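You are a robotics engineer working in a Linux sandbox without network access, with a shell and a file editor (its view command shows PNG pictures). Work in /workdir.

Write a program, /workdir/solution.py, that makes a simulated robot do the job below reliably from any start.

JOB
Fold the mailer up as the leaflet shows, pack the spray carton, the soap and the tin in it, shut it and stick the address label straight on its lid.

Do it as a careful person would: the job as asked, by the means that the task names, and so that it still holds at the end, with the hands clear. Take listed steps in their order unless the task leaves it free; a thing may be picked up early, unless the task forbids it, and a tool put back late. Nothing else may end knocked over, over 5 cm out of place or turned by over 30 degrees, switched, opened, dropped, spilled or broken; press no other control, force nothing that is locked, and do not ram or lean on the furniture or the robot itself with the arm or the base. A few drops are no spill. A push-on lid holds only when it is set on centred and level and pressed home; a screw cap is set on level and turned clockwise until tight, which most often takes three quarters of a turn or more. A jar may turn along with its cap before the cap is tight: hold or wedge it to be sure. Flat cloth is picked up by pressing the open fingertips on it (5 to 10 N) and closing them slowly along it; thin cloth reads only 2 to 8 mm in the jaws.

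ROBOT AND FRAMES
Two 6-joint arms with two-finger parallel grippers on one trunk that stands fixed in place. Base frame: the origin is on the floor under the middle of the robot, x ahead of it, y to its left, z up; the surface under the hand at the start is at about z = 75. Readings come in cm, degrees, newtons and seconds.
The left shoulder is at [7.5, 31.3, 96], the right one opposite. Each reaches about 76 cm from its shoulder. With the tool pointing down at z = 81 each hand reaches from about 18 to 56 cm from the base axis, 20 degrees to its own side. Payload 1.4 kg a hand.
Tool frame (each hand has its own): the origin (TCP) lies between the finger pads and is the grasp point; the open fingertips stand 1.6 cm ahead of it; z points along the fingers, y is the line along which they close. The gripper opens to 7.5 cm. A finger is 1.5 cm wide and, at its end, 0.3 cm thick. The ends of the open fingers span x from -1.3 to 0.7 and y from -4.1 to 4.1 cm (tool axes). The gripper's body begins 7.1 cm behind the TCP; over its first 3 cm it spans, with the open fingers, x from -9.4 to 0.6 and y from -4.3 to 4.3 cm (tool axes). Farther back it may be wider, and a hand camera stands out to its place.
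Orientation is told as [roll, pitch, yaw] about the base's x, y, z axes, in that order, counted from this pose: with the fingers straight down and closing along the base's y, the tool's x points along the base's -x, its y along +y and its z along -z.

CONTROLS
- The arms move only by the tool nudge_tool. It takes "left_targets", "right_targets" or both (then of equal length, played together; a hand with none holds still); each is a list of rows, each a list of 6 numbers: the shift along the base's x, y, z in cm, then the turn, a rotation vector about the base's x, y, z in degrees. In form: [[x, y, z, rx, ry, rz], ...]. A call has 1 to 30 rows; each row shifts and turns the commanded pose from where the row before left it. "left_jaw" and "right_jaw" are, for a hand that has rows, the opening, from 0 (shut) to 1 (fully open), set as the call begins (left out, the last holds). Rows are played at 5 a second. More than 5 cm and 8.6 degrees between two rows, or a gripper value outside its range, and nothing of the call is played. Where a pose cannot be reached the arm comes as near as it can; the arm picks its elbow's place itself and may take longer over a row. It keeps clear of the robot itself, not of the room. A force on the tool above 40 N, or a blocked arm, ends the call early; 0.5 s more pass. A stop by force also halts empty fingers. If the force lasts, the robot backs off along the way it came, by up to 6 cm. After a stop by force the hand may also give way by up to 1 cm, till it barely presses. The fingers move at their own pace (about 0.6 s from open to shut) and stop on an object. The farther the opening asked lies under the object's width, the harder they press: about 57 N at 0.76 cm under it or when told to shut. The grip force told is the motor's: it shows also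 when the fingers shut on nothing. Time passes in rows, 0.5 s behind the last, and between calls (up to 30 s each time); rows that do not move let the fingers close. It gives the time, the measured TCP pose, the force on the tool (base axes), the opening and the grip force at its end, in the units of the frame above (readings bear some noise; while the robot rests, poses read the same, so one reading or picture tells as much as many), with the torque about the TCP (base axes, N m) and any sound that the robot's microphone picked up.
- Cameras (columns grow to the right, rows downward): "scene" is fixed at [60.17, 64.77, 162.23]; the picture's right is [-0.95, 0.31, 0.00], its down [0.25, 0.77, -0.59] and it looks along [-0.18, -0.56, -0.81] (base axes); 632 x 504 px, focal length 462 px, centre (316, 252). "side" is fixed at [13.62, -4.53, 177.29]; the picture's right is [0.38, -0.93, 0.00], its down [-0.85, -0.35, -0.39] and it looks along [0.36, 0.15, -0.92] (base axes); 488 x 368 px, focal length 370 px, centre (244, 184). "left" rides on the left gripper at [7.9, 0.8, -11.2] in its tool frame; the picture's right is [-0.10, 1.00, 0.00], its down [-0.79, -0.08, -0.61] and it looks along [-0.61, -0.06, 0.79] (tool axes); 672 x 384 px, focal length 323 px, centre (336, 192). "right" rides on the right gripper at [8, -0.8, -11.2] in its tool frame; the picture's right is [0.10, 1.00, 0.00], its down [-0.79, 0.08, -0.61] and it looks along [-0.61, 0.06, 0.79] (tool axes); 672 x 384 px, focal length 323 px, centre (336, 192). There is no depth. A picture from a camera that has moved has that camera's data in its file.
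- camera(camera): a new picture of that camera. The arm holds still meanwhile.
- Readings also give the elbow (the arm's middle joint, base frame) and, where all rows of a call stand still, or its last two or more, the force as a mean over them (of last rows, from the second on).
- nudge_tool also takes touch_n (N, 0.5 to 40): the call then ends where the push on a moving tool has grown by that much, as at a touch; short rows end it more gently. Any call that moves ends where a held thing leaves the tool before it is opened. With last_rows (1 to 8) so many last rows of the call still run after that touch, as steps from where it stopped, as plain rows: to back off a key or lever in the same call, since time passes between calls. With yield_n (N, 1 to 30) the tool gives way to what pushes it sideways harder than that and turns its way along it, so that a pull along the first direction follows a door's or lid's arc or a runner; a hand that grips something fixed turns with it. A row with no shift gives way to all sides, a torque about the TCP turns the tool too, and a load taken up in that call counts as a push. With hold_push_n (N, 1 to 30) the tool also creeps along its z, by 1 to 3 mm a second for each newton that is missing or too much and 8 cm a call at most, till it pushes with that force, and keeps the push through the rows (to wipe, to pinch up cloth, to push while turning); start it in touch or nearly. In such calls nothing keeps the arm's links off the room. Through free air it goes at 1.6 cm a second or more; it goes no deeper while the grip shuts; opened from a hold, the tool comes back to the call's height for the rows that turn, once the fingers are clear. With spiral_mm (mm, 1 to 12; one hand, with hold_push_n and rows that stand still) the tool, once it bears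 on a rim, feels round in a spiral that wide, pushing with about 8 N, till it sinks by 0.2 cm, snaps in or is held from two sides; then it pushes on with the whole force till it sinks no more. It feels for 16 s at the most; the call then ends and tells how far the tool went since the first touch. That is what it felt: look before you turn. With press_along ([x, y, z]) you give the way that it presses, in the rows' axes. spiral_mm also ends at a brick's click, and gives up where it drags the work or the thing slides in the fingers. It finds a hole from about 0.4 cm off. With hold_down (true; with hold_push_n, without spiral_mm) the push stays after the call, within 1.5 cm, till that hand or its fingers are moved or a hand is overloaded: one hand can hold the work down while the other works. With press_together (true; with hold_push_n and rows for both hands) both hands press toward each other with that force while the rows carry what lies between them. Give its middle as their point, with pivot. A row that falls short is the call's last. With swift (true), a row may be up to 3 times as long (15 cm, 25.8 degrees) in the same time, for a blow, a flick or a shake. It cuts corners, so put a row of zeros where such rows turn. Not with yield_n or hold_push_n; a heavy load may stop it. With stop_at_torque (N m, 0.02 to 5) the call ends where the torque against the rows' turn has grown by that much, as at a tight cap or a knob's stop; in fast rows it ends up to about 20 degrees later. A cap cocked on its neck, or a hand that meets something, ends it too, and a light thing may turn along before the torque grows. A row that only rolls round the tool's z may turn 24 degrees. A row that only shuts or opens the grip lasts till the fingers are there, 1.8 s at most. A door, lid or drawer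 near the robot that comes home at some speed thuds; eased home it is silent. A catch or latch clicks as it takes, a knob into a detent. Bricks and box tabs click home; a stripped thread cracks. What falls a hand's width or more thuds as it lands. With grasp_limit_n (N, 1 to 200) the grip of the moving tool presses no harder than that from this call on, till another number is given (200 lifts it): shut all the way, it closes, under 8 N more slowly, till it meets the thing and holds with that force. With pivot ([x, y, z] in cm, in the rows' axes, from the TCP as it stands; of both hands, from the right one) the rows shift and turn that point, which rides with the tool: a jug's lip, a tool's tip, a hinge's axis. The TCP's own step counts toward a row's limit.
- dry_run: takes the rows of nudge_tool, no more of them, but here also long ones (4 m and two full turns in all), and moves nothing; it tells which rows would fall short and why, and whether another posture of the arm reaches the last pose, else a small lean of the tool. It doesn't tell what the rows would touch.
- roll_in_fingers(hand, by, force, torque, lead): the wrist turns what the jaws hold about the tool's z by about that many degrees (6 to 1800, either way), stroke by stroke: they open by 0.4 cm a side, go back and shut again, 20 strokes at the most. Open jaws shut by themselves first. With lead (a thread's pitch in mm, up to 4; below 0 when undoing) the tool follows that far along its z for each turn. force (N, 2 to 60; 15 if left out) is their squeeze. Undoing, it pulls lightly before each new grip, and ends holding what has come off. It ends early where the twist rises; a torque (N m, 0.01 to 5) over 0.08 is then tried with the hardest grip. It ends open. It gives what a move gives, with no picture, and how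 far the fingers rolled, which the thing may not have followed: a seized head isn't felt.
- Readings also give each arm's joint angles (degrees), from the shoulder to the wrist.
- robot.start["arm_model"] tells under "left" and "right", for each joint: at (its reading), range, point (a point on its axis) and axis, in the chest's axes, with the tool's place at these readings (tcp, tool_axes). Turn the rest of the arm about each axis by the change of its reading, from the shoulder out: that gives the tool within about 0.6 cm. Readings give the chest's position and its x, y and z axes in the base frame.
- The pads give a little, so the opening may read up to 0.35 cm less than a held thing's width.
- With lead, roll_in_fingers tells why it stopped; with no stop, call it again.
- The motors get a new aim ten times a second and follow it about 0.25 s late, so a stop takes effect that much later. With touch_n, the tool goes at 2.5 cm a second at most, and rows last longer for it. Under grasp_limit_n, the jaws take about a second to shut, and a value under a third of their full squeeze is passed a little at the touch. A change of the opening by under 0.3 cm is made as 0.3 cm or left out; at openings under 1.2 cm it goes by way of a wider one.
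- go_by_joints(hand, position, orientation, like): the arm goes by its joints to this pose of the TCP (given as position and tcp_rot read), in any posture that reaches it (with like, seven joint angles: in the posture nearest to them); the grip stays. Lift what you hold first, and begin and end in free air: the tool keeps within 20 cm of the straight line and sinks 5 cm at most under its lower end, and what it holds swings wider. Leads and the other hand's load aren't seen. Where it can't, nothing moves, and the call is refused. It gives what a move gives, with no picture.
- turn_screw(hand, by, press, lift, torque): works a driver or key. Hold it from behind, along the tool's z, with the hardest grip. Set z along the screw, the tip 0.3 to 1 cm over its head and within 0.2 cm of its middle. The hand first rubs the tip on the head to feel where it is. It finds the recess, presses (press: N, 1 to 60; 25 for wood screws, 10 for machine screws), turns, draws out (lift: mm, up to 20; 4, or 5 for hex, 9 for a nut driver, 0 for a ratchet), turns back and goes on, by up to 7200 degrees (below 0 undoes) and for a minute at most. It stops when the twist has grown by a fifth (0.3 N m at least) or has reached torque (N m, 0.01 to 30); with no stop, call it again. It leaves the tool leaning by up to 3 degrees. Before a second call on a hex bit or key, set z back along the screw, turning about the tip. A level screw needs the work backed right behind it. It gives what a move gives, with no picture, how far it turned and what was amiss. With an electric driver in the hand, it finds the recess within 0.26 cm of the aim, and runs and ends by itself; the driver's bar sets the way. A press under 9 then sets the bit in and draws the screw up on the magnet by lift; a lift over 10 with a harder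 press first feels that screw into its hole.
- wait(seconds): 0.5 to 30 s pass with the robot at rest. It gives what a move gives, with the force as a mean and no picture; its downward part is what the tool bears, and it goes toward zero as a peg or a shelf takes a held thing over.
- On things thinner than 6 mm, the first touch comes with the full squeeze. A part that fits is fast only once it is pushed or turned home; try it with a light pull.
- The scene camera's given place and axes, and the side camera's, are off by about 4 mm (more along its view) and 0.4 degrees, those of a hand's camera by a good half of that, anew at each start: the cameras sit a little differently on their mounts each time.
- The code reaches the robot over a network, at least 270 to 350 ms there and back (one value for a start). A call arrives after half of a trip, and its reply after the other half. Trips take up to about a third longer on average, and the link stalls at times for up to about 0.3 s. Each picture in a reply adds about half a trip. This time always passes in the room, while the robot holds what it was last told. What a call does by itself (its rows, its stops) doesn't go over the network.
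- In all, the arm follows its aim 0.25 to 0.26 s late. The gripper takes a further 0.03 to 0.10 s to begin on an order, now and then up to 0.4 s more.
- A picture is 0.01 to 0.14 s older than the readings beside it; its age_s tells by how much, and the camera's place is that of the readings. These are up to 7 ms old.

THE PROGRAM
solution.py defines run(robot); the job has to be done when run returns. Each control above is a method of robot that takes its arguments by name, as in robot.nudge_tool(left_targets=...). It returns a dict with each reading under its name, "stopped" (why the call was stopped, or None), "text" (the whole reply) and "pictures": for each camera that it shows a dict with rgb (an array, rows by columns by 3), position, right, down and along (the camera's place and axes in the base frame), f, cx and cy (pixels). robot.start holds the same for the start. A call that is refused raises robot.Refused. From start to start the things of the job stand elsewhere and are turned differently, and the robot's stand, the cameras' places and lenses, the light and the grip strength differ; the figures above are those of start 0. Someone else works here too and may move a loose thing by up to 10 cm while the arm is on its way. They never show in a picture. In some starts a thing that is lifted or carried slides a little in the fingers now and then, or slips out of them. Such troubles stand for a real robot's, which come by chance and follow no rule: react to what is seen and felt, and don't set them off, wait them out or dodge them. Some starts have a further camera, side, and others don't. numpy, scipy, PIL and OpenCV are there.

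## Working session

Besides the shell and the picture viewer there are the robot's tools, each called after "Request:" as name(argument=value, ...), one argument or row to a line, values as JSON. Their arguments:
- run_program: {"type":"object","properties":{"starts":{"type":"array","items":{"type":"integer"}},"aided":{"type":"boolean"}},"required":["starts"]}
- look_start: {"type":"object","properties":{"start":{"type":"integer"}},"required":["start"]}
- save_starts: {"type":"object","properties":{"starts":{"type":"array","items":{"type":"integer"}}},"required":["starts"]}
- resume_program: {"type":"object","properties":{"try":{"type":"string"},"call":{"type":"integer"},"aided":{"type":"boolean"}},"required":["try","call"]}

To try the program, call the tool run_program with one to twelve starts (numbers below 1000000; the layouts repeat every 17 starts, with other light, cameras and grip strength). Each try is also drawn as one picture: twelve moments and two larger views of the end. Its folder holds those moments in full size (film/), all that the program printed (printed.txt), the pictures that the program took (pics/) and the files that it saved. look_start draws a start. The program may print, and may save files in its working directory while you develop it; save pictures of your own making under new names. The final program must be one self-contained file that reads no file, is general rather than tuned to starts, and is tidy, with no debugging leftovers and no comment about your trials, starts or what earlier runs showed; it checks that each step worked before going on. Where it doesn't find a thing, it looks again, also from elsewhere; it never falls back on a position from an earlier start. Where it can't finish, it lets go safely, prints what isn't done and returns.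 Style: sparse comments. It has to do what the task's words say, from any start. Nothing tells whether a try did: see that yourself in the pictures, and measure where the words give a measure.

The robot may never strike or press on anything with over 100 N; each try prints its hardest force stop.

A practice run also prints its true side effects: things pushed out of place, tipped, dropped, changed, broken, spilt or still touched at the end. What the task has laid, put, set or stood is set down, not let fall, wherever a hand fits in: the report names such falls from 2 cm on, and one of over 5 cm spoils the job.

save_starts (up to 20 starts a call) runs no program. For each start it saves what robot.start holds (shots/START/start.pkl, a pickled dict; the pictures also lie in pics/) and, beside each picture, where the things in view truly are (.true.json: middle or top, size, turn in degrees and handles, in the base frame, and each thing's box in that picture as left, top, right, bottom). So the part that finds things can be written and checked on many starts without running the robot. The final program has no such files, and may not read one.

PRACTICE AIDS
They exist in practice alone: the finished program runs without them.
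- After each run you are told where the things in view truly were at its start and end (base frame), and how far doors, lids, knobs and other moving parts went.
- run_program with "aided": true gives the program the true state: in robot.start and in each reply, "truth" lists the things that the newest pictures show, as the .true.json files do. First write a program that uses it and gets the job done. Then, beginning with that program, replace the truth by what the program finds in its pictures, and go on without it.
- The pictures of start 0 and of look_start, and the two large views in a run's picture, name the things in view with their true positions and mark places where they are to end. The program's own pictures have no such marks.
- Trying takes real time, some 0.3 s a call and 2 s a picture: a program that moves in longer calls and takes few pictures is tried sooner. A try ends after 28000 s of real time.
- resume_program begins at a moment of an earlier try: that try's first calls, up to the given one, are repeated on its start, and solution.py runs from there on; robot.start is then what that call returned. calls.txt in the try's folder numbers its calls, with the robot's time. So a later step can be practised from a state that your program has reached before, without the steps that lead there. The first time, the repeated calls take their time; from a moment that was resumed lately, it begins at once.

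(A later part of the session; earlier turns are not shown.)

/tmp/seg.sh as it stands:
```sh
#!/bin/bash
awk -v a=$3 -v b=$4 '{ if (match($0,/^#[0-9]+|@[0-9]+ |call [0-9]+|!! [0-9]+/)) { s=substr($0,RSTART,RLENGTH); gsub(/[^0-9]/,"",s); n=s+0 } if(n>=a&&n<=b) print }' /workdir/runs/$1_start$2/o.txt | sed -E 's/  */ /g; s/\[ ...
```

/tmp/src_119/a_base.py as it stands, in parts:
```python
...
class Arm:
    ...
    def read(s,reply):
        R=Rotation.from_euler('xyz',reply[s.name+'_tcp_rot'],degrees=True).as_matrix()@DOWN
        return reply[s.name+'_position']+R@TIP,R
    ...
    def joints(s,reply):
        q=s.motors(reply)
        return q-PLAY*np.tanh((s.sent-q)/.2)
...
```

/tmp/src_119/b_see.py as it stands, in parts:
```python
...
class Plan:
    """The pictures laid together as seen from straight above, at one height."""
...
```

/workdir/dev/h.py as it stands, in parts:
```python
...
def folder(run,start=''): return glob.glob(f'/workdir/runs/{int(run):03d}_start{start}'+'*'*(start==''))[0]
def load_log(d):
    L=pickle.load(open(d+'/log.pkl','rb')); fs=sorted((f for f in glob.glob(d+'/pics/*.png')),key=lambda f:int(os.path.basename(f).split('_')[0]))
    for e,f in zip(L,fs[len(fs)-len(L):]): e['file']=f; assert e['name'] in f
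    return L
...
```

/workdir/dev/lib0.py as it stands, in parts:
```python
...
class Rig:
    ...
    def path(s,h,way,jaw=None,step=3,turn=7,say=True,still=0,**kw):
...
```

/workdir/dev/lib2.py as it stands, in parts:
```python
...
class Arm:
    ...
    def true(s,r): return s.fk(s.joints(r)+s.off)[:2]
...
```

```bash
cd /workdir; python3 /tmp/g1.py 121; cat /tmp/g1.py; /tmp/seg.sh 121 226 360 475
```

```text
207 spr +91 u  0.8.. 4.2 v -2.8.. 7.7 z1.2|soa +91 u -3.7.. 3.3 v -8.1..-3.3 z1.1|tin +91 u -3.7.. 0.9 v  0.6.. 5.2 z1.1| 84 91 - 92
209 spr +91 u  0.4.. 3.8 v -2.2.. 8.3 z1.2|soa +91 u -4.0.. 3.3 v -8.0..-3.0 z1.1|tin +91 u -4.3.. 0.3 v  0.7.. 5.3 z1.1| 85 91 - -
210 spr +82 u  0.5.. 3.9 v -3.0.. 7.5 z1.2|soa +82 u -3.7.. 3.3 v -8.1..-3.3 z1.1|tin +82 u -4.3.. 0.3 v  0.4.. 5.0 z1.1| 85 92 - -
214 spr +91 u  0.6.. 4.0 v -2.6.. 7.9 z1.2|soa +91 u -3.6.. 3.6 v -8.0..-3.2 z1.1|tin +91 u -3.9.. 0.7 v  0.7.. 5.3 z1.1| 82 91 92 -
215 spr +91 u  0.4.. 3.8 v -2.5.. 8.1 z1.2|soa +91 u -3.8.. 3.2 v -8.0..-3.4 z1.1|tin +91 u -4.2.. 0.4 v  0.6.. 5.2 z1.1| 85 91 - -
231 spr +91 u  0.6.. 4.0 v -2.6.. 7.8 z1.2|soa +91 u -5.3.. 1.7 v -8.4..-3.6 z1.1|tin +91 u -4.0.. 0.6 v  0.8.. 5.4 z1.1| 83 - - -
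232 spr +91 u  0.7.. 4.2 v -2.4.. 8.1 z1.2|soa +91 u -3.6.. 3.4 v -8.0..-3.4 z1.1|tin +91 u -3.8.. 0.8 v  0.6.. 5.2 z1.1| 85 92 - -
import sys,glob,re,pickle; sys.path.insert(0,'/workdir/dev'); import h,numpy as np
M=h.M
for d in sorted(glob.glob('/workdir/runs/'+sys.argv[1]+'_*')):
    txt=open(d+'/o.txt').read(); m=re.search(r'== place_box.*call (\d+)',txt); m2=re.search(r'== insist shut call (\d+)',txt)
    if not m2: continue
    L=pickle.load(open(d+'/log.pkl','rb')); out=''
    for name,size in(('spray carton',(10.5,3.4)),('soap',(7,4.6)),('tin',(0,0))):
        E=[e for e in L if e['age'].get(name)==e['n']==e['age'].get('mailer') and e['n']<=int(m2[1])]
        e=E[-1]; p=h.true_pose(e['T']); t=e['T'][name]; c=M.rz(-p['yaw'])@(np.array(t['centre'])-[p['x'],p['y'],75]); a=t['yaw']-p['yaw']
        pts=np.array([c+M.rz(a)@[x*size[0]/2,y*size[1]/2,0] for x in(-1,1) for y in(-1,1)]); r=2.3*(name=='tin')
        out+=f"{name[:3]}{e['n']-int(m[1]):+4d} u {pts[:,0].min()-r:4.1f}..{pts[:,0].max()+r:4.1f} v {pts[:,1].min()-r:4.1f}..{pts[:,1].max()+r:4.1f} z{c[2]:.1f}|"
    lids=[re.search(r'lid=(\d+)',l) for l in txt[m2.start():].split('\n') if re.match(r'#\d+ L(69|7[0-2]) l',l)]
    print(d[-3:],out,*[l[1] if l else '-' for l in lids])
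#360 L207 l [-0.5 7.5 5.1] e [0.6 -0 0.2] F [-3 2 2] g 5.8 | linn=54 ltop=58
#361 L207 l [-0.5 7.7 4.2] e [0.6 -0.3 0.3] F [0 1 3] g 4.61 | lfear=102 linn=57 ltop=70
#362 L208 l [3 8.2 3.6] e [-0.4 -0.2 -0.5] F [1 0 4] g 3.63 | @=(41.2, 9.9, 0, 0) lbear=92 lfear=91 linn=59 lout=89 ltop=90
#363 L209 l [3 9.5 3.2] e [0.1 -0.9 -0.1] F [-1 -3 2] g 2.15 | @=(41.2, 10.0, 0, 0) lbear=90 lfear=89 linn=67 ltop=96
#364 grip l 2.13 9.9 ltop=95
== seat_wall 1 call 364 t 646 | lbear=90 lfear=89 linn=67 lout=89 ltop=95 @41.2,10.0,0
#365 L214 l [3 9.5 3.2] e [0.2 -0.9 -0.1] F [-1 -2 2] g 2.13 | 
#366 grip l 1.48 46.0 @=(41.3, 9.9, 0, 0) lfear=90 linn=96 lout=90 ltop=75
#367 grip l 2.42 0.5 @=(41.4, 9.8, 0, 0) lbear=89 linn=94 lout=89 ltop=72
#368 L215 l [3 9.5 2.8] e [0.4 -0.4 0.2] F [0 -1 3] g 2.42 | linn=92 ltop=77
#369 grip l 0.86 54.1 @=(41.4, 9.9, -1, 0) lbear=90 linn=108 lout=90 ltop=72
#370 L216 l [3 9.5 3.2] e [0.3 -0 -0] F [0 -3 -4] g 0.93 | @=(41.2, 10.3, 0, 1)
 !! 371 ['heard: click, click']
#371 L217 l [3 9.5 2] e [0 0.2 -0.6] F [2 -6 15] g 0.93 | @=(41.3, 10.3, 0, 0) linn=98 ltop=82
#372 grip l 1.3 0.0 linn=93 ltop=86
#373 L219 l [3 9.5 2] e [0.2 0.3 -0.6] F [0 -1 16] g 1.33 | linn=90 ltop=90
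#374 L221 l [3 9.5 2.2] e [-0.2 0.1 -0.7] F [-1 -1 2] g 2.42 | @=(41.2, 10.3, 0, 0)
#375 grip l 0.88 36.2 
== leave_walls call 375 t 664 | linn=90 ltop=90 @41.2,10.3,0
#376 L236 l [2.6 9.7 1.5] e [-0 -0.1 0] F [-1 -1 8] g 0.88 | 
#376 L236 r [2.8 -9.3 1.8] e [-0 0.1 0.2] F [4 1 -2] g 0.89 | 
#377 L234 l [2.8 10.1 1.5] e [-0.2 -0.5 -0] F [-1 -2 8] g 0.88 | @=(41.2, 10.4, 0, 0)
#377 L234 r [3 -8.9 1.8] e [-0.2 -0.3 0.1] F [0 -3 3] g 0.88 | 
#378 L236 l [2.6 9.7 1.5] e [0.3 -0.3 0.2] F [-2 -1 5] g 2.58 | @=(41.1, 10.8, -2, 0) rtop=88
#378 L236 r [2.8 -9.3 1.8] e [-0.2 -0.3 0.1] F [-2 -2 1] g 2.58 | 
#379 L237 l [-5 14 13] e [0.1 0.2 0.1] F [-4 0 -2] g 2.58 | 
#379 L237 r [-5 -14 13] e [-0 -0.1 0.4] F [2 2 -1] g 2.58 | 
#380 L94 l [-6 22 18] e [0.3 0.1 0.1] F [-6 -2 -3] g 2.58 | 
#380 L94 r [-6 -22 18] e [-0.2 0.1 0.4] F [-1 -1 -2] g 2.58 | 
 @384 L238 at [41.3 10.4 -1.7] err [0.2 -0.4 0.3] 1304 0.9 
== pack spray carton call 384 t 674 | @41.1,10.8,-2
#385 L134 l [26.7 46.4 12.5] e [0.2 0.1 0.3] F [-1 -2 1] g 1.98 | front=89 lid=0
 @386 spray [29.3 48.4 123.2] err [0.5 -0.5 -0.8] 140 0.9
#387 L54 l [29.3 48.4 6.3] e [-0 0 -0.2] F [-2 -1 1] g 1.98 | 
 @388 spray [29.3 48.3 123.2] err [0.5 -0.6 -0.8] 138 0.93
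#389 L74 l [29.3 48.3 1.8] e [0 -0 -0.2] F [1 1 8] g 1.98 | 
#390 L75 l [34.5 48.5 1.8] e [0.4 -0.4 -0.2] F [-4 -1 6] g 1.99 | 
#391 L76 l [34.5 48.5 7.8] e [0.4 -0.2 0.1] F [-1 -2 -2] g 1.98 | 
 @392 spray [34.8 48.4 118.2] err [0.4 -0.5 0.2] 136 0.94
#393 L77 l [34.5 48.5 13] e [0.5 -0.2 0.2] F [0 0 -1] g 1.98 | 
#394 L134 l [33.2 51.4 12.5] e [0.2 -0 0.3] F [2 1 -1] g 7.49 | 
 @395 spray [34.9 48.3 118.3] err [0.5 -0.6 0.3] 190 0.85
#396 L54 l [34.9 48.3 4.9] e [0.4 -0.3 -0.1] F [1 1 3] g 7.49 | 
 @397 spray [34.9 48.4 118.3] err [0.5 -0.5 0.3] 151 0.83
#398 L21 l [34.9 48.4 0.4] e [0.2 -0.3 -0.1] F [0 -2 2] g 7.49 | 
#399 grip l 3.35 16.7 
#400 L21 l [34.9 48.4 3.7] e [0.1 -0.3 -0.1] F [-3 -1 -2] g 3.35 | 
#401 L134 l [1.3 2.3 11.5] e [-0.5 0.2 -0.5] F [-5 4 -2] g 3.35 | 
 @405 L29 at [41.3 10.4 -1.5] err [0.2 -0.4 0.5] 793 0.88 
#406 L29 l [2.3 2.3 3.3] e [0 0.1 0.2] F [-1 -1 2] g 3.35 | 
#407 L29 l [2.3 2.3 1.1] e [0.1 0.1 0.1] F [0 1 3] g 3.35 | 
#408 grip l 4.15 0.0 
#409 L30 l [-3 5.3 13] e [0.4 -0.1 0.3] F [3 -3 0] g 4.15 | 
#410 L94 l [-6.6 21.8 18] e [-0.2 0.1 -0.1] F [-3 -1 -2] g 4.15 | 
== pack soap call 410 t 737 | @41.1,10.8,-2
#411 L134 r [27.7 -41.7 12.5] e [-0.6 -0.5 -0.3] F [-2 1 0] g 1.98 | 
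 @412 soap [30.2 -43.3 43.5] err [-0.1 -0.3 -0.5] 119 0.96
#413 L54 r [30.2 -43.3 6.2] e [0 -0.4 0.1] F [0 0 3] g 1.98 | 
 @414 soap [30.5 -43.1 44.4] err [0.2 -0.1 0.4] 121 0.96
#415 L74 r [30.5 -43.1 1.7] e [0.3 0.5 -0.1] F [2 -2 8] g 1.98 | 
#416 L75 r [34.5 -44 1.7] e [0.7 0.6 -0.1] F [-4 0 3] g 1.98 | 
#417 L76 r [34.5 -44 7.7] e [0.2 0.9 0.1] F [-1 0 -3] g 1.98 | 
 @418 soap [34.9 -43.8 45.7] err [0.2 -0 -0.3] 125 0.98
#419 L77 r [34.5 -44 13] e [0.4 0.8 0.2] F [1 0 -2] g 1.98 | 
 !! 420 ['the right forearm leant on something, up to 22 N']
#422 L134 r [31.6 -47.2 12.5] e [-0.2 5.7 1.5] F [6 21 7] g 7.46 | 
 @423 soap [34.7 -44.4 45.8] err [-0 -0.6 -0.2] 54 0.9
 !! 424 ['the right forearm leant on something, up to 19 N']
#425 L54 r [34.1 -45 4.9] e [-0.9 3 -0.6] F [4 22 15] g 7.46 | 
 @426 soap [34.7 -44.4 45.7] err [-0 -0.6 -0.3] 124 0.86
#427 L21 r [34.1 -45 0.5] e [-0.4 3.1 1.4] F [0 21 31] g 7.4 | 
#428 grip r 0.0 31.9 
#429 L21 r [34.1 -45 3.7] e [-0.1 3.4 -1.7] F [3 13 -4] g 0.0 | 
#430 L94 r [-5.4 -22.2 18] e [0.8 -2.2 -1.6] F [-5 -4 -2] g 0.0 | 
 @433 soap [32.7 -41.8 43.9] err [-0.1 -0.4 0.9] 99 0.8
#434 L77 r [-5.4 -22.2 18] e [0.8 -2.1 -1.6] F [-3 -1 -1] g 0.0 | 
#435 L134 r [29.3 -45.1 12.5] e [0.9 3.3 -0.1] F [7 24 14] g 7.47 | 
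 @436 soap [32.6 -42.2 43.3] err [-0.2 -0.8 0.3] 74 0.8
#437 L54 r [32.1 -42.7 4.9] e [-0.2 -0.2 -1.5] F [0 6 6] g 7.47 | 
 @438 soap [32.8 -41.9 43.3] err [-0 -0.5 0.3] 132 0.85
#439 L21 r [32.2 -42.4 0.5] e [0.6 -0.3 -0.3] F [1 7 10] g 7.46 | 
#440 grip r 4.61 16.0 
#441 L21 r [32.2 -42.4 3.7] e [0.2 -0.2 -1.1] F [1 3 -4] g 4.6 | 
#442 L134 r [-2.1 -5.4 11.5] e [1.1 -2.1 -1.2] F [-3 -4 0] g 4.59 | 
 @446 L29 at [41.3 10.4 -1.8] err [0.2 -0.4 0.2] 775 0.82 
#447 L29 r [-1.1 -5.4 3.2] e [1.2 -2.2 3.1] F [-1 6 16] g 4.61 | @=(41.1, 10.8, -2, 1) rtop=89
#448 L29 r [-1.1 -5.4 1.1] e [1.2 -2.4 5.1] F [-4 4 19] g 4.61 | @=(41.1, 10.8, -1, 2)
#449 grip r 5.31 0.0 @=(41.4, 11.2, -3, 0) rbear=91 rinn=92 rtop=87
#450 L30 r [-3 -8.4 13] e [1.6 -2.3 -0.2] F [3 6 1] g 5.31 | @=(41.5, 11.6, -3, 0) rbear=90
#451 L94 r [-5.3 -22.2 18] e [1.4 -2.1 -0.2] F [5 3 1] g 5.31 | 
== pack tin call 451 t 814 | @41.5,11.6,-3
#452 L77 l [-6.7 21.8 18] e [0.1 0.1 0.1] F [2 0 0] g 4.15 | 
#453 L134 l [50.6 34 12.5] e [-0.2 0.4 -0.2] F [-7 -1 -2] g 7.5 | 
 @454 tin [54.3 34.3 -0.1] err [0.4 -0.8 -0] 36 1.0
#455 L54 l [54.3 34.3 4.9] e [-0.4 0 -0.1] F [-2 -1 1] g 7.5 | 
 @456 tin [54.4 34.1 0] err [0.5 -1 -0] 36 1.0
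#457 L21 l [54.4 34.1 0.4] e [0.5 -0.5 0.1] F [0 0 1] g 7.5 | 
#458 grip l 4.4 16.2 
#459 L21 l [54.4 34.1 3.7] e [0.4 -0.6 0.4] F [4 1 -2] g 4.4 | 
#460 L134 l [-2.8 2.6 11.5] e [0.4 -0.3 0.1] F [-4 2 -1] g 4.4 | 
 @464 L29 at [41.7 11.1 -2.5] err [0.2 -0.5 0.5] 899 0.85 
#465 L29 l [-1.8 2.6 2.7] e [0.2 0.1 0.2] F [2 -2 1] g 4.4 | 
#466 L29 l [-1.8 2.6 0.6] e [0 0 0] F [0 1 3] g 4.4 | 
#467 grip l 5.3 0.1 
#468 L30 l [-3 5.6 13] e [0.1 -0.1 0.1] F [-1 -1 -2] g 5.3 | 
#469 L94 l [-7 21.7 18] e [-0.4 0 0.1] F [-6 -1 -3] g 5.3 | 
== place_box (41, 1) call 469 t 844 | @41.5,11.6,-3
#470 L243 l [-4 12 12] e [0.4 -0.2 0.5] F [5 0 0] g 4.5 | 
#470 L243 r [-4 -12 12] e [1.4 -1.9 -0.4] F [-1 0 0] g 4.51 | 
 @474 L243 at [41.7 11.2 -2.5] err [0.2 -0.4 0.5] 791 0.88 
#475 L244 l [1 9.5 4.5] e [-0 0.1 -0.4] F [-3 -1 3] g 4.5 | @=(42.5, 11.8, 1, 0) rinn=96 rtop=84
#475 L244 r [1 -9.5 4.5] e [1.6 -1.7 -0.1] F [-5 -4 3] g 4.51 | 
```

```bash
cd /workdir; cat dev/h.py | head -150; /tmp/seg.sh 121 209 385 412; /tmp/seg.sh 121 226 36 50; grep -l "leant" runs/1[01]*/o.txt runs/12*/o.txt | head -50
```

```text
"""Dev harness: builds /tmp/main.py from dev/src, logs, checkpoints, resumes."""
import sys,os,glob,pickle,copy,re,types,json,time,traceback,numpy as np
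np.set_printoptions(precision=2,suppress=True,linewidth=170)
def source(): return '\n'.join(open(f).read() for f in sorted(glob.glob('/workdir/dev/src/*.py')))
M=types.ModuleType('main'); sys.modules['main']=M
for f in sorted(glob.glob('/workdir/dev/src/*.py')): exec(compile(open(f).read(),f,'exec'),M.__dict__)
NAMES={'front wall':'front','back wall':'back','lid':'lid','tuck flap':'tuck'}
for w,sg in(('left',1),('right',-1)):
    for a,b in(('front ear','front ear'),('back ear','back ear'),('lid wing','wing'),('outer wall','outer'),('wall top','top'),('inner wall','inner')): NAMES[f'{w} {a}']=(b,sg)
def short(k): return k if isinstance(k,str) else 'lr'[k[1]<0]+''.join(w[0] for w in k[0].split()[:-1])+k[0].split()[-1][:3]
_let=M.Watcher.let_go
def let_go(g):
    if isinstance(g.robot,Spy): g.robot.say('== let go call',g.robot.n,'|',g.robot.state())
    _let(g)
M.Watcher.let_go=let_go
def true_pose(T):
    if 'mailer' not in T: return {}
    m=T['mailer']; p=dict(x=m['centre'][0],y=m['centre'][1],yaw=M.wrap(m['yaw']+90))
    for n,t in T.items():
        if 'now' in t and n[7:] in NAMES: p[NAMES[n[7:]]]=t['now']
    return p
class Spy:
    def __init__(s,robot,n=0):
        s.robot=robot; s.n=n; s.T={}; s.age={}; s.shown={}; s.f=open('o.txt','w'); s.log=[]; s.start=robot.start; s.Refused=robot.Refused; s.take(robot.start,True); s.t0=time.time(); s.tp=0
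    def say(s,*a): print(*a,file=s.f); s.f.flush()
    def take(s,r,first=False):
        extra=[l[:170] for l in r['text'].split('\n') if not re.match(r't:|taken|left_|right_|chest|truth|stops so far|.*joints allow',l)]
        if extra and not first: s.say('   !!',s.n,extra)
        for t in r.get('truth') or []: s.T[t['name']]=t; s.age[t['name']]=s.n
        s.t=r.get('t',getattr(s,'t',0)); return r
    def __getattr__(s,name):
        def call(**k):
            t=time.time(); r=getattr(s.robot,name)(**k); s.n+=1; s.tp+=(time.time()-t)*(name=='camera'); return s.take(r)
        return call
    def state(s):
        p=true_pose(s.T); new={short(k):round(v) for k,v in p.items() if k not in('x','y','yaw')}; old=s.__dict__.get('stated',{}); s.stated=new
        return ' '.join(f'{k}={v}' for k,v in sorted(new.items()) if abs(v-old.get(k,0))>1)+(f" @{p['x']},{p['y']},{round(p['yaw'])}" if p else '')
    def changes(s):
        p=true_pose(s.T); new={short(k):round(v) for k,v in p.items() if k not in('x','y','yaw')}
        if p: new['@']=(p['x'],p['y'],round(p['yaw']),s.T['mailer']['tilt'])
        out=' '.join(f'{k}={v}' for k,v in sorted(new.items()) if v!=s.shown.get(k,0)); s.shown=new
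        return out
def line():
    return [f.lineno for f in traceback.extract_stack() if '/src/' in f.filename and 'c_rig' not in f.filename][-1:]
def light(g): return types.SimpleNamespace(arms=copy.deepcopy(g.arms),bias=copy.deepcopy(g.bias),last={k:v for k,v in g.last.items() if k not in('pictures','text','truth')})
_play,_grip,_View=M.Rig.play,M.Rig.grip,M.View.__init__
def play(g,ways,*a,**k):
    ok=_play(g,ways,*a,**k); spy=g.robot
    if isinstance(spy,Spy):
        c=spy.changes()
        for h in ways:
            if 'leant' in g.last['text'] and h==list(ways)[0]: g.look(*g.fixed)
            spy.say(f'#{spy.n} L{line()[0] if line() else 0}',h[0],np.round(g.aim(h)[0],1),'e',np.round(g.tip(h)-g.aim(h)[0],1),'F',np.round(g.axes.T@g.last[h+'_wrist_force']).astype(int),'g',g.gap(h),'|',c); c=''
    return ok
def grip(g,h,*a,**k):
    r=_grip(g,h,*a,**k)
    if isinstance(g.robot,Spy): g.robot.say(f'#{g.robot.n} grip',h[0],r,g.last[h+'_grip_force'],g.robot.changes())
    return r
def view(v,name,picture,g):
    _View(v,name,picture,g); spy=getattr(g,'robot',None)
    if isinstance(spy,Spy): v.n=spy.n; spy.log.append(dict(n=spy.n,name=name,pic={k:x for k,x in picture.items() if k!='rgb'},rig=light(g),T=dict(spy.T),age=dict(spy.age),mailer=copy.deepcopy(getattr(g,'mailer',None))))
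M.Rig.play,M.Rig.grip,M.View.__init__=play,grip,view
_locate,_find=M.Watcher.locate,M.Watcher.find
def locate(g,*a,**k):
    m=_locate(g,*a,**k); spy=g.robot
    if isinstance(spy,Spy):
        p=true_pose(spy.T); off=' '.join(f'{short(k)}:{m[k]:.0f}/{v:.0f}' for k,v in p.items() if k not in('x','y','yaw') and abs(m[k]-v)>5)
        if p.get('front',0)>76 and not g.firm: off+=f" | F {m['front']:.1f}/{p['front']} B {m['back']:.1f}/{p['back']}"
        spy.say(f'  @{spy.n} L{line()[0]} at',np.round([m['x'],m['y'],m['yaw']],1),'err',np.round([m[k]-p.get(k,m[k]) for k in('x','y','yaw')],1),m.support[0],round(m.support[1],2),off)
    return m
def find(g,kind,*a,**k):
    m=_find(g,kind,*a,**k); spy=g.robot
    if isinstance(spy,Spy):
        t=spy.T.get(kind.name); spy.say(f'  @{spy.n} {kind.name[:5]}',np.round([m['x'],m['y'],m['yaw']],1),'err',t and np.round([m['x']-t['centre'][0],m['y']-t['centre'][1],M.wrap(m['yaw']-t['yaw']-90*(kind is M.Label),180)*(kind is not M.Tin)],1),m.support[0],round(m.support[1],2))
    return m
M.Watcher.locate,M.Watcher.find=locate,find
_see=M.Labeller.see_label
def see(g,*a):
    m=_see(g,*a); spy=g.robot
    if isinstance(spy,Spy):
        t=spy.T.get('address label'); p=true_pose(spy.T)
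        spy.say(f' label {spy.n}',m and (np.round(g.local(m.origin()+m.axes()@M.X*M.PINCH),1),float(round(m['yaw']-g.mailer['yaw'],1)),round(m['pitch']),round(m['roll']),m.support[0],round(m.support[1],2)),'true',t and (np.round(M.rz(-p['yaw'])@(np.array(t['centre'])-[p['x'],p['y'],75]),1),round(M.wrap(t['yaw']+90-p['yaw']),1)))
    return m
M.Labeller.see_label=see
def folder(run,start=''): return glob.glob(f'/workdir/runs/{int(run):03d}_start{start}'+'*'*(start==''))[0]
def load_log(d):
    L=pickle.load(open(d+'/log.pkl','rb')); fs=sorted((f for f in glob.glob(d+'/pics/*.png')),key=lambda f:int(os.path.basename(f).split('_')[0]))
    for e,f in zip(L,fs[len(fs)-len(L):]): e['file']=f; assert e['name'] in f
    return L
def load_view(dirname,e,bias=None):
    import cv2
    rig=e['rig']; rig.gap=lambda h:rig.last[h+'_finger_gap']
    if bias is not None: rig.bias=bias
    for h,a in rig.arms.items(): a.bias=rig.bias[h]; sg=1 if h=='left' else -1; a.lean,a.middle=M.vec(.2*sg,-.9,0),M.vec(38,15*sg,85)
    v=M.View(e['name'],dict(e['pic'],rgb=cv2.imread(e['file'])[...,::-1]),rig); v.n=e['n']
    return v
def lookup(start):
    for f in sorted(glob.glob('/workdir/runs/*/hist.pkl'),reverse=True):
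        if int(f.split('/')[-2][:3])<84: break
        try: H=pickle.load(open(f,'rb'))
        except Exception: continue
        for call,(i,g,T) in H.items():
            if abs(g.last['t']-start['t'])<8 and all(np.abs(np.subtract(g.last[k],start[k])).max()<.06 for k in('left_position','right_position')): return call,i,g,T
    raise SystemExit('no mark')
def flat_steps(g): return [(f.__name__,*a) for _,L in g.steps() for f,*a in L]
def drive(robot,stop=None,steps=None,blind=False):
    spy=Spy(robot); marks={}; first=0
    if robot.start['t']>1:
        spy.n,first,g,spy.T=lookup(robot.start); g.robot=spy; g.carrier=None
    else:
        g=M.Job(spy)
        if blind: g.fixed=['scene']; spy.say('== no side camera')
    def mark(i):
        c=copy.copy(g); c.robot=None; c.views=None; c.last={k:v for k,v in g.last.items() if k!='pictures'}; marks[spy.n]=copy.deepcopy((i,c,spy.T))
    try:
        L=steps or flat_steps(g)[first:]
        for i,(name,*args) in enumerate(L):
            if stop in (name,*[getattr(a,'__name__',0) for a in args]): break
            mark(first+i); spy.say('==',getattr(name,'__name__',name),*[getattr(a,'name',getattr(a,'__name__',a)) for a in args],'call',spy.n,'t',round(spy.t),'|',spy.state())
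            (getattr(g,name) if isinstance(name,str) else lambda *a:name(g,*a))(*args)
        else: i+=1
        mark(first+i); spy.say('== end call',spy.n,'t',round(spy.t),'real',round(time.time()-spy.t0),'|',spy.state())
    except Exception as e: spy.say('== EXC call',spy.n,repr(e),[f'{f.name}:{f.lineno}' for f in traceback.extract_tb(e.__traceback__)[1:] if f.name not in('play','go','hover','perform','row','solve')],'|',spy.state())
    finally: pickle.dump(spy.log,open('log.pkl','wb')); pickle.dump(marks,open('hist.pkl','wb'))
class Fake:
    class Refused(Exception): pass
    def __init__(s,n):
        s.start=pickle.load(open(f'/workdir/shots/{n}/start.pkl','rb')); s.n=n
        s.T={t['name']:t for f in glob.glob(f'/workdir/shots/{n}/pics/*.true.json') for t in json.load(open(f))['things']}
        s.r=dict(s.start,text='t:',stopped=None); s.arm={h:M.Arm(s.start,h) for h in('left','right')}
    def nudge_tool(s,**k):
        r=s.r=dict(s.r)
        for h,a in s.arm.items():
            p,R=a.read(r); p=p-R@M.TIP; q=np.array(r[h+'_joint angles'])[M.JOINTS]
            for d in k.get(h+'_targets',[]): p=p+d[:3]; R=M.rotmat(d[3:])@R; q=a.ik(p+R@M.TIP,R,q,0,False)[0]
            r[h+'_position']=p; r[h+'_tcp_rot']=M.Rotation.from_matrix(R@M.DOWN).as_euler('xyz',degrees=True); r[h+'_joint angles']=np.insert(q,2,0)
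            if h+'_jaw' in k: r[h+'_finger_gap']=7.5*k[h+'_jaw']
        return r
    def camera(s,camera): return dict(s.r,pictures=s.start['pictures'])
    def wait(s,seconds): return s.r
#385 L94 l [-6.2 21.9 18] e [0 -0.1 0.2] F [-5 0 -3] g 4.06 | 
== pack soap call 385 t 696 | @41.6,10.3,-1
#386 L134 r [26.6 -41.4 12.5] e [0.1 0.5 0.1] F [0 2 1] g 1.98 | 
 @387 soap [29.7 -42.7 41.6] err [-0 0.2 -0.4] 126 0.98
#388 L54 r [29.7 -42.7 6.2] e [-0.2 0.3 0.1] F [-4 1 1] g 1.98 | 
 @389 soap [29.7 -42.7 41.7] err [-0 0.2 -0.3] 117 0.97
#390 L74 r [29.7 -42.7 1.7] e [0.1 -0.1 0.1] F [1 0 10] g 1.98 | 
#391 L75 r [34.5 -43.5 1.7] e [-0.4 0.2 0.1] F [-5 0 6] g 1.98 | 
#392 L76 r [34.5 -43.5 7.7] e [0.2 0 0.1] F [0 -1 -2] g 1.98 | 
 @393 soap [34 -43.4 44.2] err [0.1 0.2 0.2] 131 0.96
#394 L77 r [34.5 -43.5 13] e [0.3 -0.1 0.2] F [-1 0 -2] g 1.98 | 
 !! 395 ['the right forearm leant on something, up to 23 N', 'stopped in row 11 (right hand): the arm was blocked (hand on something outside); the commanded pose is now the measured one']
#397 L134 r [31.4 -41.6 13.9] e [0 0 0] F [2 1 0] g 7.49 | 
 @398 soap [33.9 -43.2 44.4] err [0 0.4 0.4] 79 0.9
 !! 399 ['the right forearm leant on something, up to 5 N']
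#401 L54 r [33.4 -43.7 4.9] e [-1 2 0.1] F [2 8 7] g 7.49 | 
 @402 soap [33.9 -43.3 44.4] err [-0 0.3 0.4] 127 0.85
#403 L21 r [33.3 -43.9 0.5] e [-0.7 2.1 1.8] F [1 13 22] g 7.46 | 
#405 grip r 0.05 1.4 
#406 L21 r [33.3 -43.9 3.7] e [-0.8 2.4 -0.7] F [2 7 -5] g 0.03 | 
#407 L94 r [-5.8 -22.1 18] e [-0.1 -1 -0.5] F [-4 -3 -2] g 0.03 | 
#411 L134 r [-14 -53.9 16] e [-0 -0.2 -0.3] F [-4 2 -3] g 7.49 | 
#36 L76 r [26.4 -29.3 7.7] e [-0 -0.2 -0.1] F [1 0 -2] g 2.0 | 
 @37 soap [25.9 -30.1 72.5] err [-0.1 -0.6 -0.5] 115 0.72
#38 L134 r [25.9 -27.2 12.5] e [-0.2 -0.1 -0.1] F [4 0 2] g 2.0 | 
 @39 soap [26.1 -29.6 72.4] err [0.1 -0.1 -0.6] 97 0.63
#40 L54 r [26.1 -29.6 6.2] e [-0.3 -0.2 -0.3] F [1 1 4] g 2.0 | 
 @41 soap [26.1 -29.7 72.6] err [0.1 -0.2 -0.4] 91 0.63
#42 L74 r [26.1 -29.7 1.7] e [-0.1 -0.1 -0.2] F [-1 0 7] g 2.0 | 
 !! 43 ['the right forearm leant on something, up to 11 N', 'stopped in row 21 (right hand): the arm was blocked (hand on something outside); the commanded pose is now the measured one']
#45 L75 r [30.3 -43.2 1.6] e [0 0 0] F [0 0 2] g 2.0 | 
#46 L76 r [30.3 -43.2 7.6] e [0.2 0.1 0.1] F [2 -3 -1] g 2.0 | 
 @47 soap [30.5 -43.2 43.7] err [0.2 -0.2 -0.3] 101 0.65
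#48 L77 r [30.3 -43.2 13] e [-0 0.3 0] F [-2 0 -2] g 2.0 | 
#49 L134 l [45.5 30.1 12.5] e [-0.3 -0.8 -0.1] F [-7 0 -2] g 2.0 | 
 @50 tin [49 29.8 0.1] err [0.3 -0.9 -0] 36 1.0
runs/109_start78/o.txt
runs/109_start80/o.txt
runs/111_start95/o.txt
runs/112_start114/o.txt
runs/121_start209/o.txt
runs/121_start226/o.txt
```

View /workdir/start0/pics/000_scene.png

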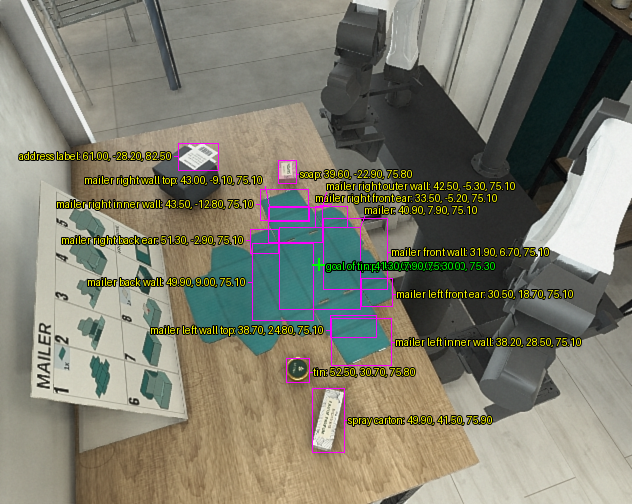

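```bash
cd /workdir; cat > /tmp/l1.py <<'E'
import sys; sys.path.insert(0,'/workdir/dev'); import h,numpy as np,cv2
M=h.M
ims=[]
for run,st,ns in((121,226,(44,45,421,422)),(121,209,(396,397))):
    d=h.folder(run,st); L=h.load_log(d)
    for e in L:
        if e['n'] in ns:
            a=e['rig'].arms['right']; q=a.joints(e['rig'].last); p,R,pts,ax=a.fk(q)
            print(st,e['n'],e['name'],np.round(q),'tip',p.round(1),'\n',pts.round(1).tolist(),e['rig'].last['right_elbow'])
            im=cv2.imread(e['file']); ims.append(cv2.resize(im,(632,504)))
cv2.imwrite('/tmp/l1.png',np.vstack([np.hstack(ims[i:i+2]) for i in range(0,len(ims)-1,2)]))
E
python3 /tmp/l1.py; for f in runs/109_start78 runs/109_start80 runs/111_start95 runs/112_start114; do grep -h -A2 leant $f/o.txt | cut -c1-150 | head -4; done
```

```text
226 44 scene [-37.  17. 135.  24.  90.  64.] tip [ 30.3 -43.2  76.6] 
 [[6.3, -30.3, 91.6], [7.8, -31.5, 95.7], [13.8, -36.2, 121.0], [27.5, -46.3, 102.3], [31.1, -49.0, 95.3], [28.2, -46.8, 91.4]] [13.91, -35.79, 121.2]
226 45 side [-37.  17. 135.  24.  90.  64.] tip [ 30.3 -43.2  76.6] 
 [[6.3, -30.3, 91.6], [7.8, -31.5, 95.7], [13.8, -36.2, 121.0], [27.5, -46.3, 102.3], [31.1, -49.0, 95.3], [28.2, -46.8, 91.4]] [13.91, -35.79, 121.2]
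226 421 scene [-35.   7. 114.  62.  60. -82.] tip [ 31.3 -41.6  89. ] 
 [[6.3, -30.3, 91.6], [7.9, -31.5, 95.7], [10.4, -33.5, 121.9], [30.1, -47.3, 114.3], [33.0, -49.3, 106.7], [30.6, -45.5, 103.9]] [10.49, -33.19, 122.19]
226 422 side [-35.   7. 114.  62.  60. -82.] tip [ 31.3 -41.6  89. ] 
 [[6.3, -30.3, 91.6], [7.9, -31.5, 95.7], [10.4, -33.5, 121.9], [30.1, -47.3, 114.3], [33.0, -49.3, 106.7], [30.6, -45.5, 103.9]] [10.49, -33.19, 122.19]
209 396 scene [-35.   7. 116.  58.  61. -77.] tip [ 31.4 -41.6  88.9] 
 [[6.0, -29.9, 91.9], [7.6, -31.1, 96.0], [9.9, -32.9, 122.2], [29.6, -46.5, 114.3], [32.9, -48.7, 106.9], [30.6, -45.1, 103.8]] [10.2, -32.89, 122.22]
209 397 side [-35.   7. 116.  58.  61. -77.] tip [ 31.4 -41.6  88.9] 
 [[6.0, -29.9, 91.9], [7.6, -31.1, 96.0], [9.9, -32.9, 122.2], [29.6, -46.5, 114.3], [32.9, -48.7, 106.9], [30.6, -45.1, 103.8]] [10.2, -32.89, 122.22]
   !! 415 ['the left forearm leant on something, up to 5 N']
#415 L29 l [3.  2.6 3.2] e [0.1 0.1 0.1] F [ 0 -1  1] g 3.36 | @=(42.0, 10.1, -3, 2)
#416 L29 l [3.  2.6 1. ] e [0.1 0.2 0.1] F [0 0 1] g 3.36 | @=(42.0, 10.1, -3, 3)
   !! 389 ['the left forearm leant on something, up to 9 N']
#389 L29 l [3.  2.6 3.2] e [0.6 0.1 0.4] F [1 0 1] g 3.36 | @=(42.4, 10.0, -5, 2)
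#390 L29 l [3.  2.6 1. ] e [-0.1  0.1 -0.1] F [1 1 1] g 3.36 | @=(42.4, 10.0, -5, 1) lid=-1
   !! 45 ['the right forearm leant on something, up to 13 N', 'stopped in row 21 (right hand): the arm was blocked; the commanded pose is now the meas
#47 L65 r [ 38.  -48.5   0.6] e [0. 0. 0.] F [1 0 2] g 2.0 | 
#48 L66 r [ 38.  -48.5   6.6] e [0.1 0.1 0.1] F [ 4 -3 -1] g 2.0 | 
--
   !! 476 ['the left forearm leant on something, up to 8 N']
#478 L29 l [2.6 2.6 3.2] e [ 2.3 -0.5  2. ] F [0 0 5] g 3.37 | @=(42.7, 11.6, -5, 1) lid=0
   !! 479 ['the left forearm leant on something, up to 6 N']
#481 L29 l [2.6 2.6 1.1] e [0.7 0.2 0.8] F [ 0 -1  6] g 3.37 | @=(43.4, 11.8, -9, 0)
```

View /tmp/l1.png

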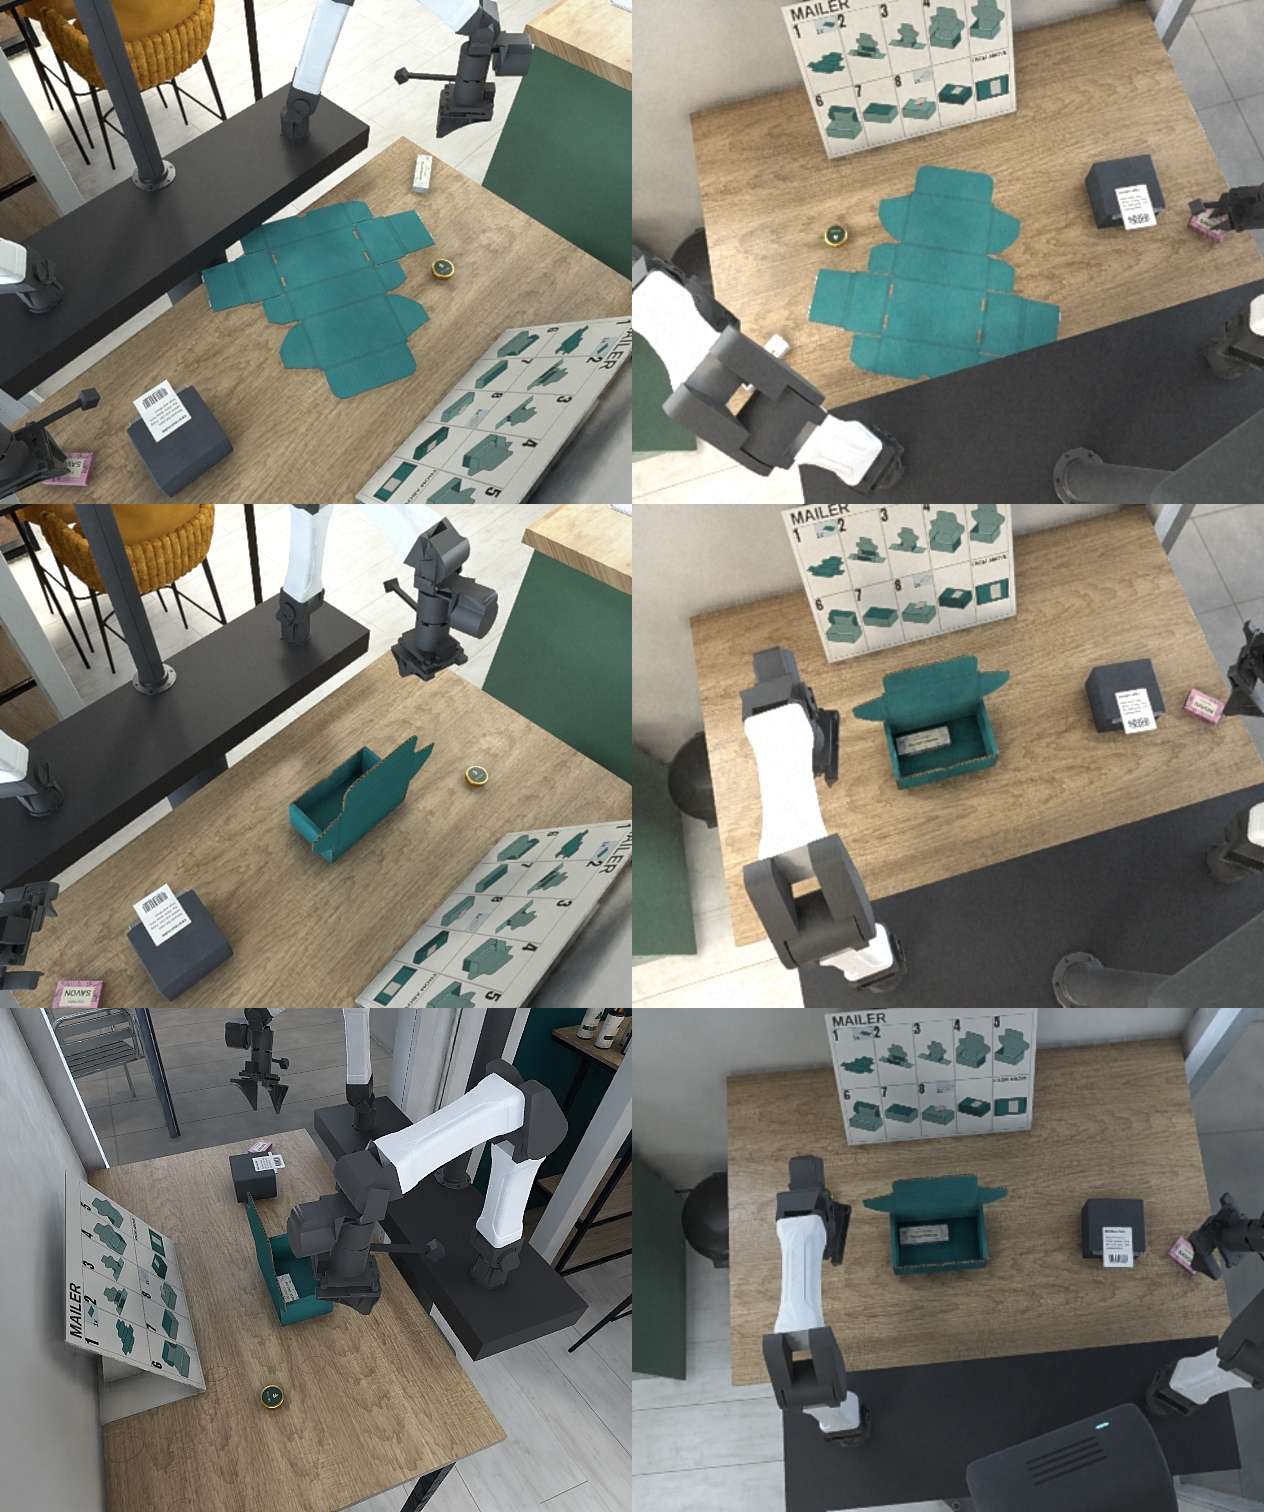

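```bash
cd /workdir; cat > /tmp/l2.py <<'E'
import sys,glob,pickle; sys.path.insert(0,'/workdir/dev'); import h,numpy as np,cv2
M=h.M
for d in sorted(glob.glob('runs/11[1-9]_*')+glob.glob('runs/12*_*')):
    try: H=pickle.load(open(d+'/hist.pkl','rb')); L=pickle.load(open(d+'/log.pkl','rb'))
    except Exception: continue
    g=[g for i,g,T in H.values() if hasattr(g,'foot')]
    if not g or not L: continue
    g=g[0]; ys=M.Plan.GRID[1][g.table>0]; st=int(d.split('start')[1])
    best=(9,)
    for e in L:
        a=e['rig'].arms['right']; q=a.joints(e['rig'].last); p,R,pts,ax=a.fk(q); best=min(best,(pts[:,1].min(),e['n']))
    print(d[5:],st%17,'table y',ys.min(),ys.max(),'edge',g.edge,'foot',g.foot,'wrist min y %.1f'%best[0],best[1],'margin %.1f'%(best[0]-ys.min()),'LEANT'*('right forearm leant' in open(d+'/o.txt').read()))
E
python3 /tmp/l2.py | sort -k2,2n | awk '{print}' | cut -c1-120; python3 - <<'E'
import json,glob
t=json.load(open(sorted(glob.glob('/workdir/shots/5/pics/*.true.json'))[0])); print([x['name'] for x in t['things']][:8], [k for k in t if k!='things'])
E
```

```text
111_start85 0 table y -50.5 56.5 edge 26.5 foot 74.0 wrist min y -40.0 389 margin 10.5 
113_start119 0 table y -50.5 57.5 edge 26.5 foot 74.5 wrist min y -40.3 358 margin 10.2 
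115_start153 0 table y -50.5 56.5 edge 26.5 foot 74.5 wrist min y -40.4 372 margin 10.1 
111_start86 1 table y -64.0 41.5 edge 26.5 foot 75.5 wrist min y -46.3 530 margin 17.7 
113_start120 1 table y -64.0 42.0 edge 26.0 foot 75.0 wrist min y -45.9 544 margin 18.1 
115_start154 1 table y -64.0 42.0 edge 26.0 foot 75.0 wrist min y -46.2 538 margin 17.8 
119_start171 1 table y -64.0 41.0 edge 26.0 foot 75.5 wrist min y -46.7 502 margin 17.3 
120_start205 1 table y -64.0 41.5 edge 26.0 foot 75.0 wrist min y -46.1 554 margin 17.9 
113_start121 2 table y -60.5 46.5 edge 25.5 foot 74.0 wrist min y -40.3 358 margin 20.2 
115_start155 2 table y -60.0 47.0 edge 25.5 foot 74.0 wrist min y -39.7 358 margin 20.3 
113_start122 3 table y -46.0 63.0 edge 21.5 foot 71.0 wrist min y -39.3 6 margin 6.7 
115_start156 3 table y -45.0 62.0 edge 21.5 foot 71.0 wrist min y -39.4 7 margin 5.6 
121_start207 3 table y -45.5 61.5 edge 21.5 foot 71.0 wrist min y -39.3 7 margin 6.2 
112_start106 4 table y -50.5 56.5 edge 21.5 foot 69.5 wrist min y -39.3 7 margin 11.2 
115_start157 4 table y -50.0 56.5 edge 21.5 foot 69.0 wrist min y -39.3 7 margin 10.7 
120_start191 4 table y -50.0 57.5 edge 21.0 foot 69.0 wrist min y -43.3 348 margin 6.7 
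111_start90 5 table y -64.0 57.0 edge 16.5 foot 65.5 wrist min y -39.3 7 margin 24.7 
112_start107 5 table y -50.5 57.5 edge 16.0 foot 65.0 wrist min y -39.2 7 margin 11.3 
119_start175 5 table y -50.5 57.5 edge 16.0 foot 65.0 wrist min y -39.7 6 margin 10.8 
120_start192 5 table y -50.5 57.5 edge 16.5 foot 65.0 wrist min y -39.2 6 margin 11.3 
121_start209 5 table y -50.5 56.5 edge 16.5 foot 65.0 wrist min y -48.7 396 margin 1.8 LEANT
121_start226 5 table y -51.0 56.0 edge 16.5 foot 65.5 wrist min y -49.3 421 margin 1.7 LEANT
113_start125 6 table y -51.0 55.5 edge 16.5 foot 64.5 wrist min y -43.6 505 margin 7.4 
119_start176 6 table y -51.0 56.5 edge 16.5 foot 64.0 wrist min y -39.7 6 margin 11.3 
120_start193 6 table y -51.0 56.5 edge 16.0 foot 64.5 wrist min y -40.7 385 margin 10.3 
121_start210 6 table y -47.0 56.5 edge 16.5 foot 64.5 wrist min y -43.2 499 margin 3.8 
113_start126 7 table y -50.0 57.0 edge 26.5 foot 74.5 wrist min y -39.1 6 margin 10.9 
119_start177 7 table y -50.5 56.5 edge 26.0 foot 74.5 wrist min y -39.2 7 margin 11.3 
120_start194 7 table y -51.0 56.5 edge 26.5 foot 75.0 wrist min y -48.0 352 margin 3.0 
115_start161 8 table y -61.0 46.5 edge 26.5 foot 75.0 wrist min y -39.1 6 margin 21.9 
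112_start111 9 table y -50.0 57.0 edge 16.5 foot 65.0 wrist min y -39.1 7 margin 10.9 
115_start162 9 table y -50.5 57.0 edge 16.0 foot 65.0 wrist min y -39.3 7 margin 11.2 
119_start179 9 table y -50.5 57.0 edge 16.5 foot 65.0 wrist min y -39.3 7 margin 11.2 
120_start196 9 table y -50.0 57.0 edge 16.5 foot 65.0 wrist min y -39.0 7 margin 11.0 
111_start95 10 table y -55.5 51.5 edge 16.0 foot 64.5 wrist min y -53.5 60 margin 2.0 LEANT
112_start112 10 table y -55.5 53.0 edge 16.5 foot 65.0 wrist min y -46.9 529 margin 8.6 
119_start180 10 table y -55.5 53.0 edge 16.5 foot 65.5 wrist min y -52.0 404 margin 3.5 
120_start197 10 table y -55.0 52.5 edge 16.5 foot 65.0 wrist min y -49.6 53 margin 5.4 
121_start214 10 table y -56.0 51.0 edge 16.5 foot 65.0 wrist min y -52.9 407 margin 3.1 
121_start231 10 table y -55.5 51.5 edge 16.5 foot 65.0 wrist min y -53.5 405 margin 2.0 
111_start96 11 table y -55.5 51.5 edge 16.5 foot 64.5 wrist min y -39.8 7 margin 15.7 
112_start113 11 table y -55.5 52.0 edge 16.5 foot 64.5 wrist min y -39.2 7 margin 16.3 
113_start130 11 table y -55.5 51.5 edge 16.5 foot 64.5 wrist min y -39.4 7 margin 16.1 
119_start181 11 table y -55.5 51.5 edge 16.5 foot 64.5 wrist min y -43.2 562 margin 12.3 
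120_start198 11 table y -56.0 51.5 edge 16.5 foot 65.0 wrist min y -39.3 7 margin 16.7 
121_start215 11 table y -56.0 51.0 edge 16.0 foot 64.0 wrist min y -52.5 38 margin 3.5 
121_start232 11 table y -56.5 50.5 edge 17.0 foot 65.0 wrist min y -53.2 38 margin 3.3 
111_start97 12 table y -56.0 51.0 edge 14.5 foot 59.5 wrist min y -39.2 7 margin 16.8 
112_start114 12 table y -56.0 51.0 edge 14.0 foot 59.5 wrist min y -39.0 7 margin 17.0 
115_start165 12 table y -55.5 51.5 edge 14.5 foot 59.5 wrist min y -39.3 7 margin 16.2 
119_start182 12 table y -55.5 52.5 edge 15.0 foot 60.0 wrist min y -39.3 7 margin 16.2 
120_start199 12 table y -55.5 51.5 edge 16.0 foot 59.5 wrist min y -39.1 7 margin 16.4 
113_start132 13 table y -60.5 46.0 edge 26.5 foot 73.5 wrist min y -39.4 7 margin 21.1 
119_start183 13 table y -60.5 47.0 edge 26.0 foot 73.5 wrist min y -39.3 7 margin 21.2 
120_start200 13 table y -64.0 46.0 edge 26.0 foot 74.0 wrist min y -39.5 6 margin 24.5 
111_start99 14 table y -61.0 47.5 edge 21.5 foot 69.5 wrist min y -39.5 7 margin 21.5 
112_start116 14 table y -52.0 47.5 edge 21.0 foot 69.0 wrist min y -40.1 385 margin 11.9 
119_start184 14 table y -60.5 46.5 edge 21.5 foot 69.5 wrist min y -40.3 345 margin 20.2 
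111_start100 15 table y -60.5 47.0 edge 26.5 foot 74.0 wrist min y -40.0 399 margin 20.5 
112_start117 15 table y -60.5 46.5 edge 26.0 foot 73.5 wrist min y -40.3 407 margin 20.2 
119_start185 15 table y -60.5 46.5 edge 26.5 foot 74.0 wrist min y -40.2 358 margin 20.3 
120_start202 15 table y -60.0 48.0 edge 26.0 foot 74.0 wrist min y -40.7 354 margin 19.3 
119_start186 16 table y -45.5 61.5 edge 21.0 foot 69.5 wrist min y -39.6 7 margin 5.9 
120_start203 16 table y -45.5 63.5 edge 21.5 foot 70.0 wrist min y -39.2 6 margin 6.3 
['mailer', 'spray carton', 'mailer inside', 'soap', 'tin', 'address label', 'mailer right wall top', 'mailer right inner wall'] ['time_s']
```

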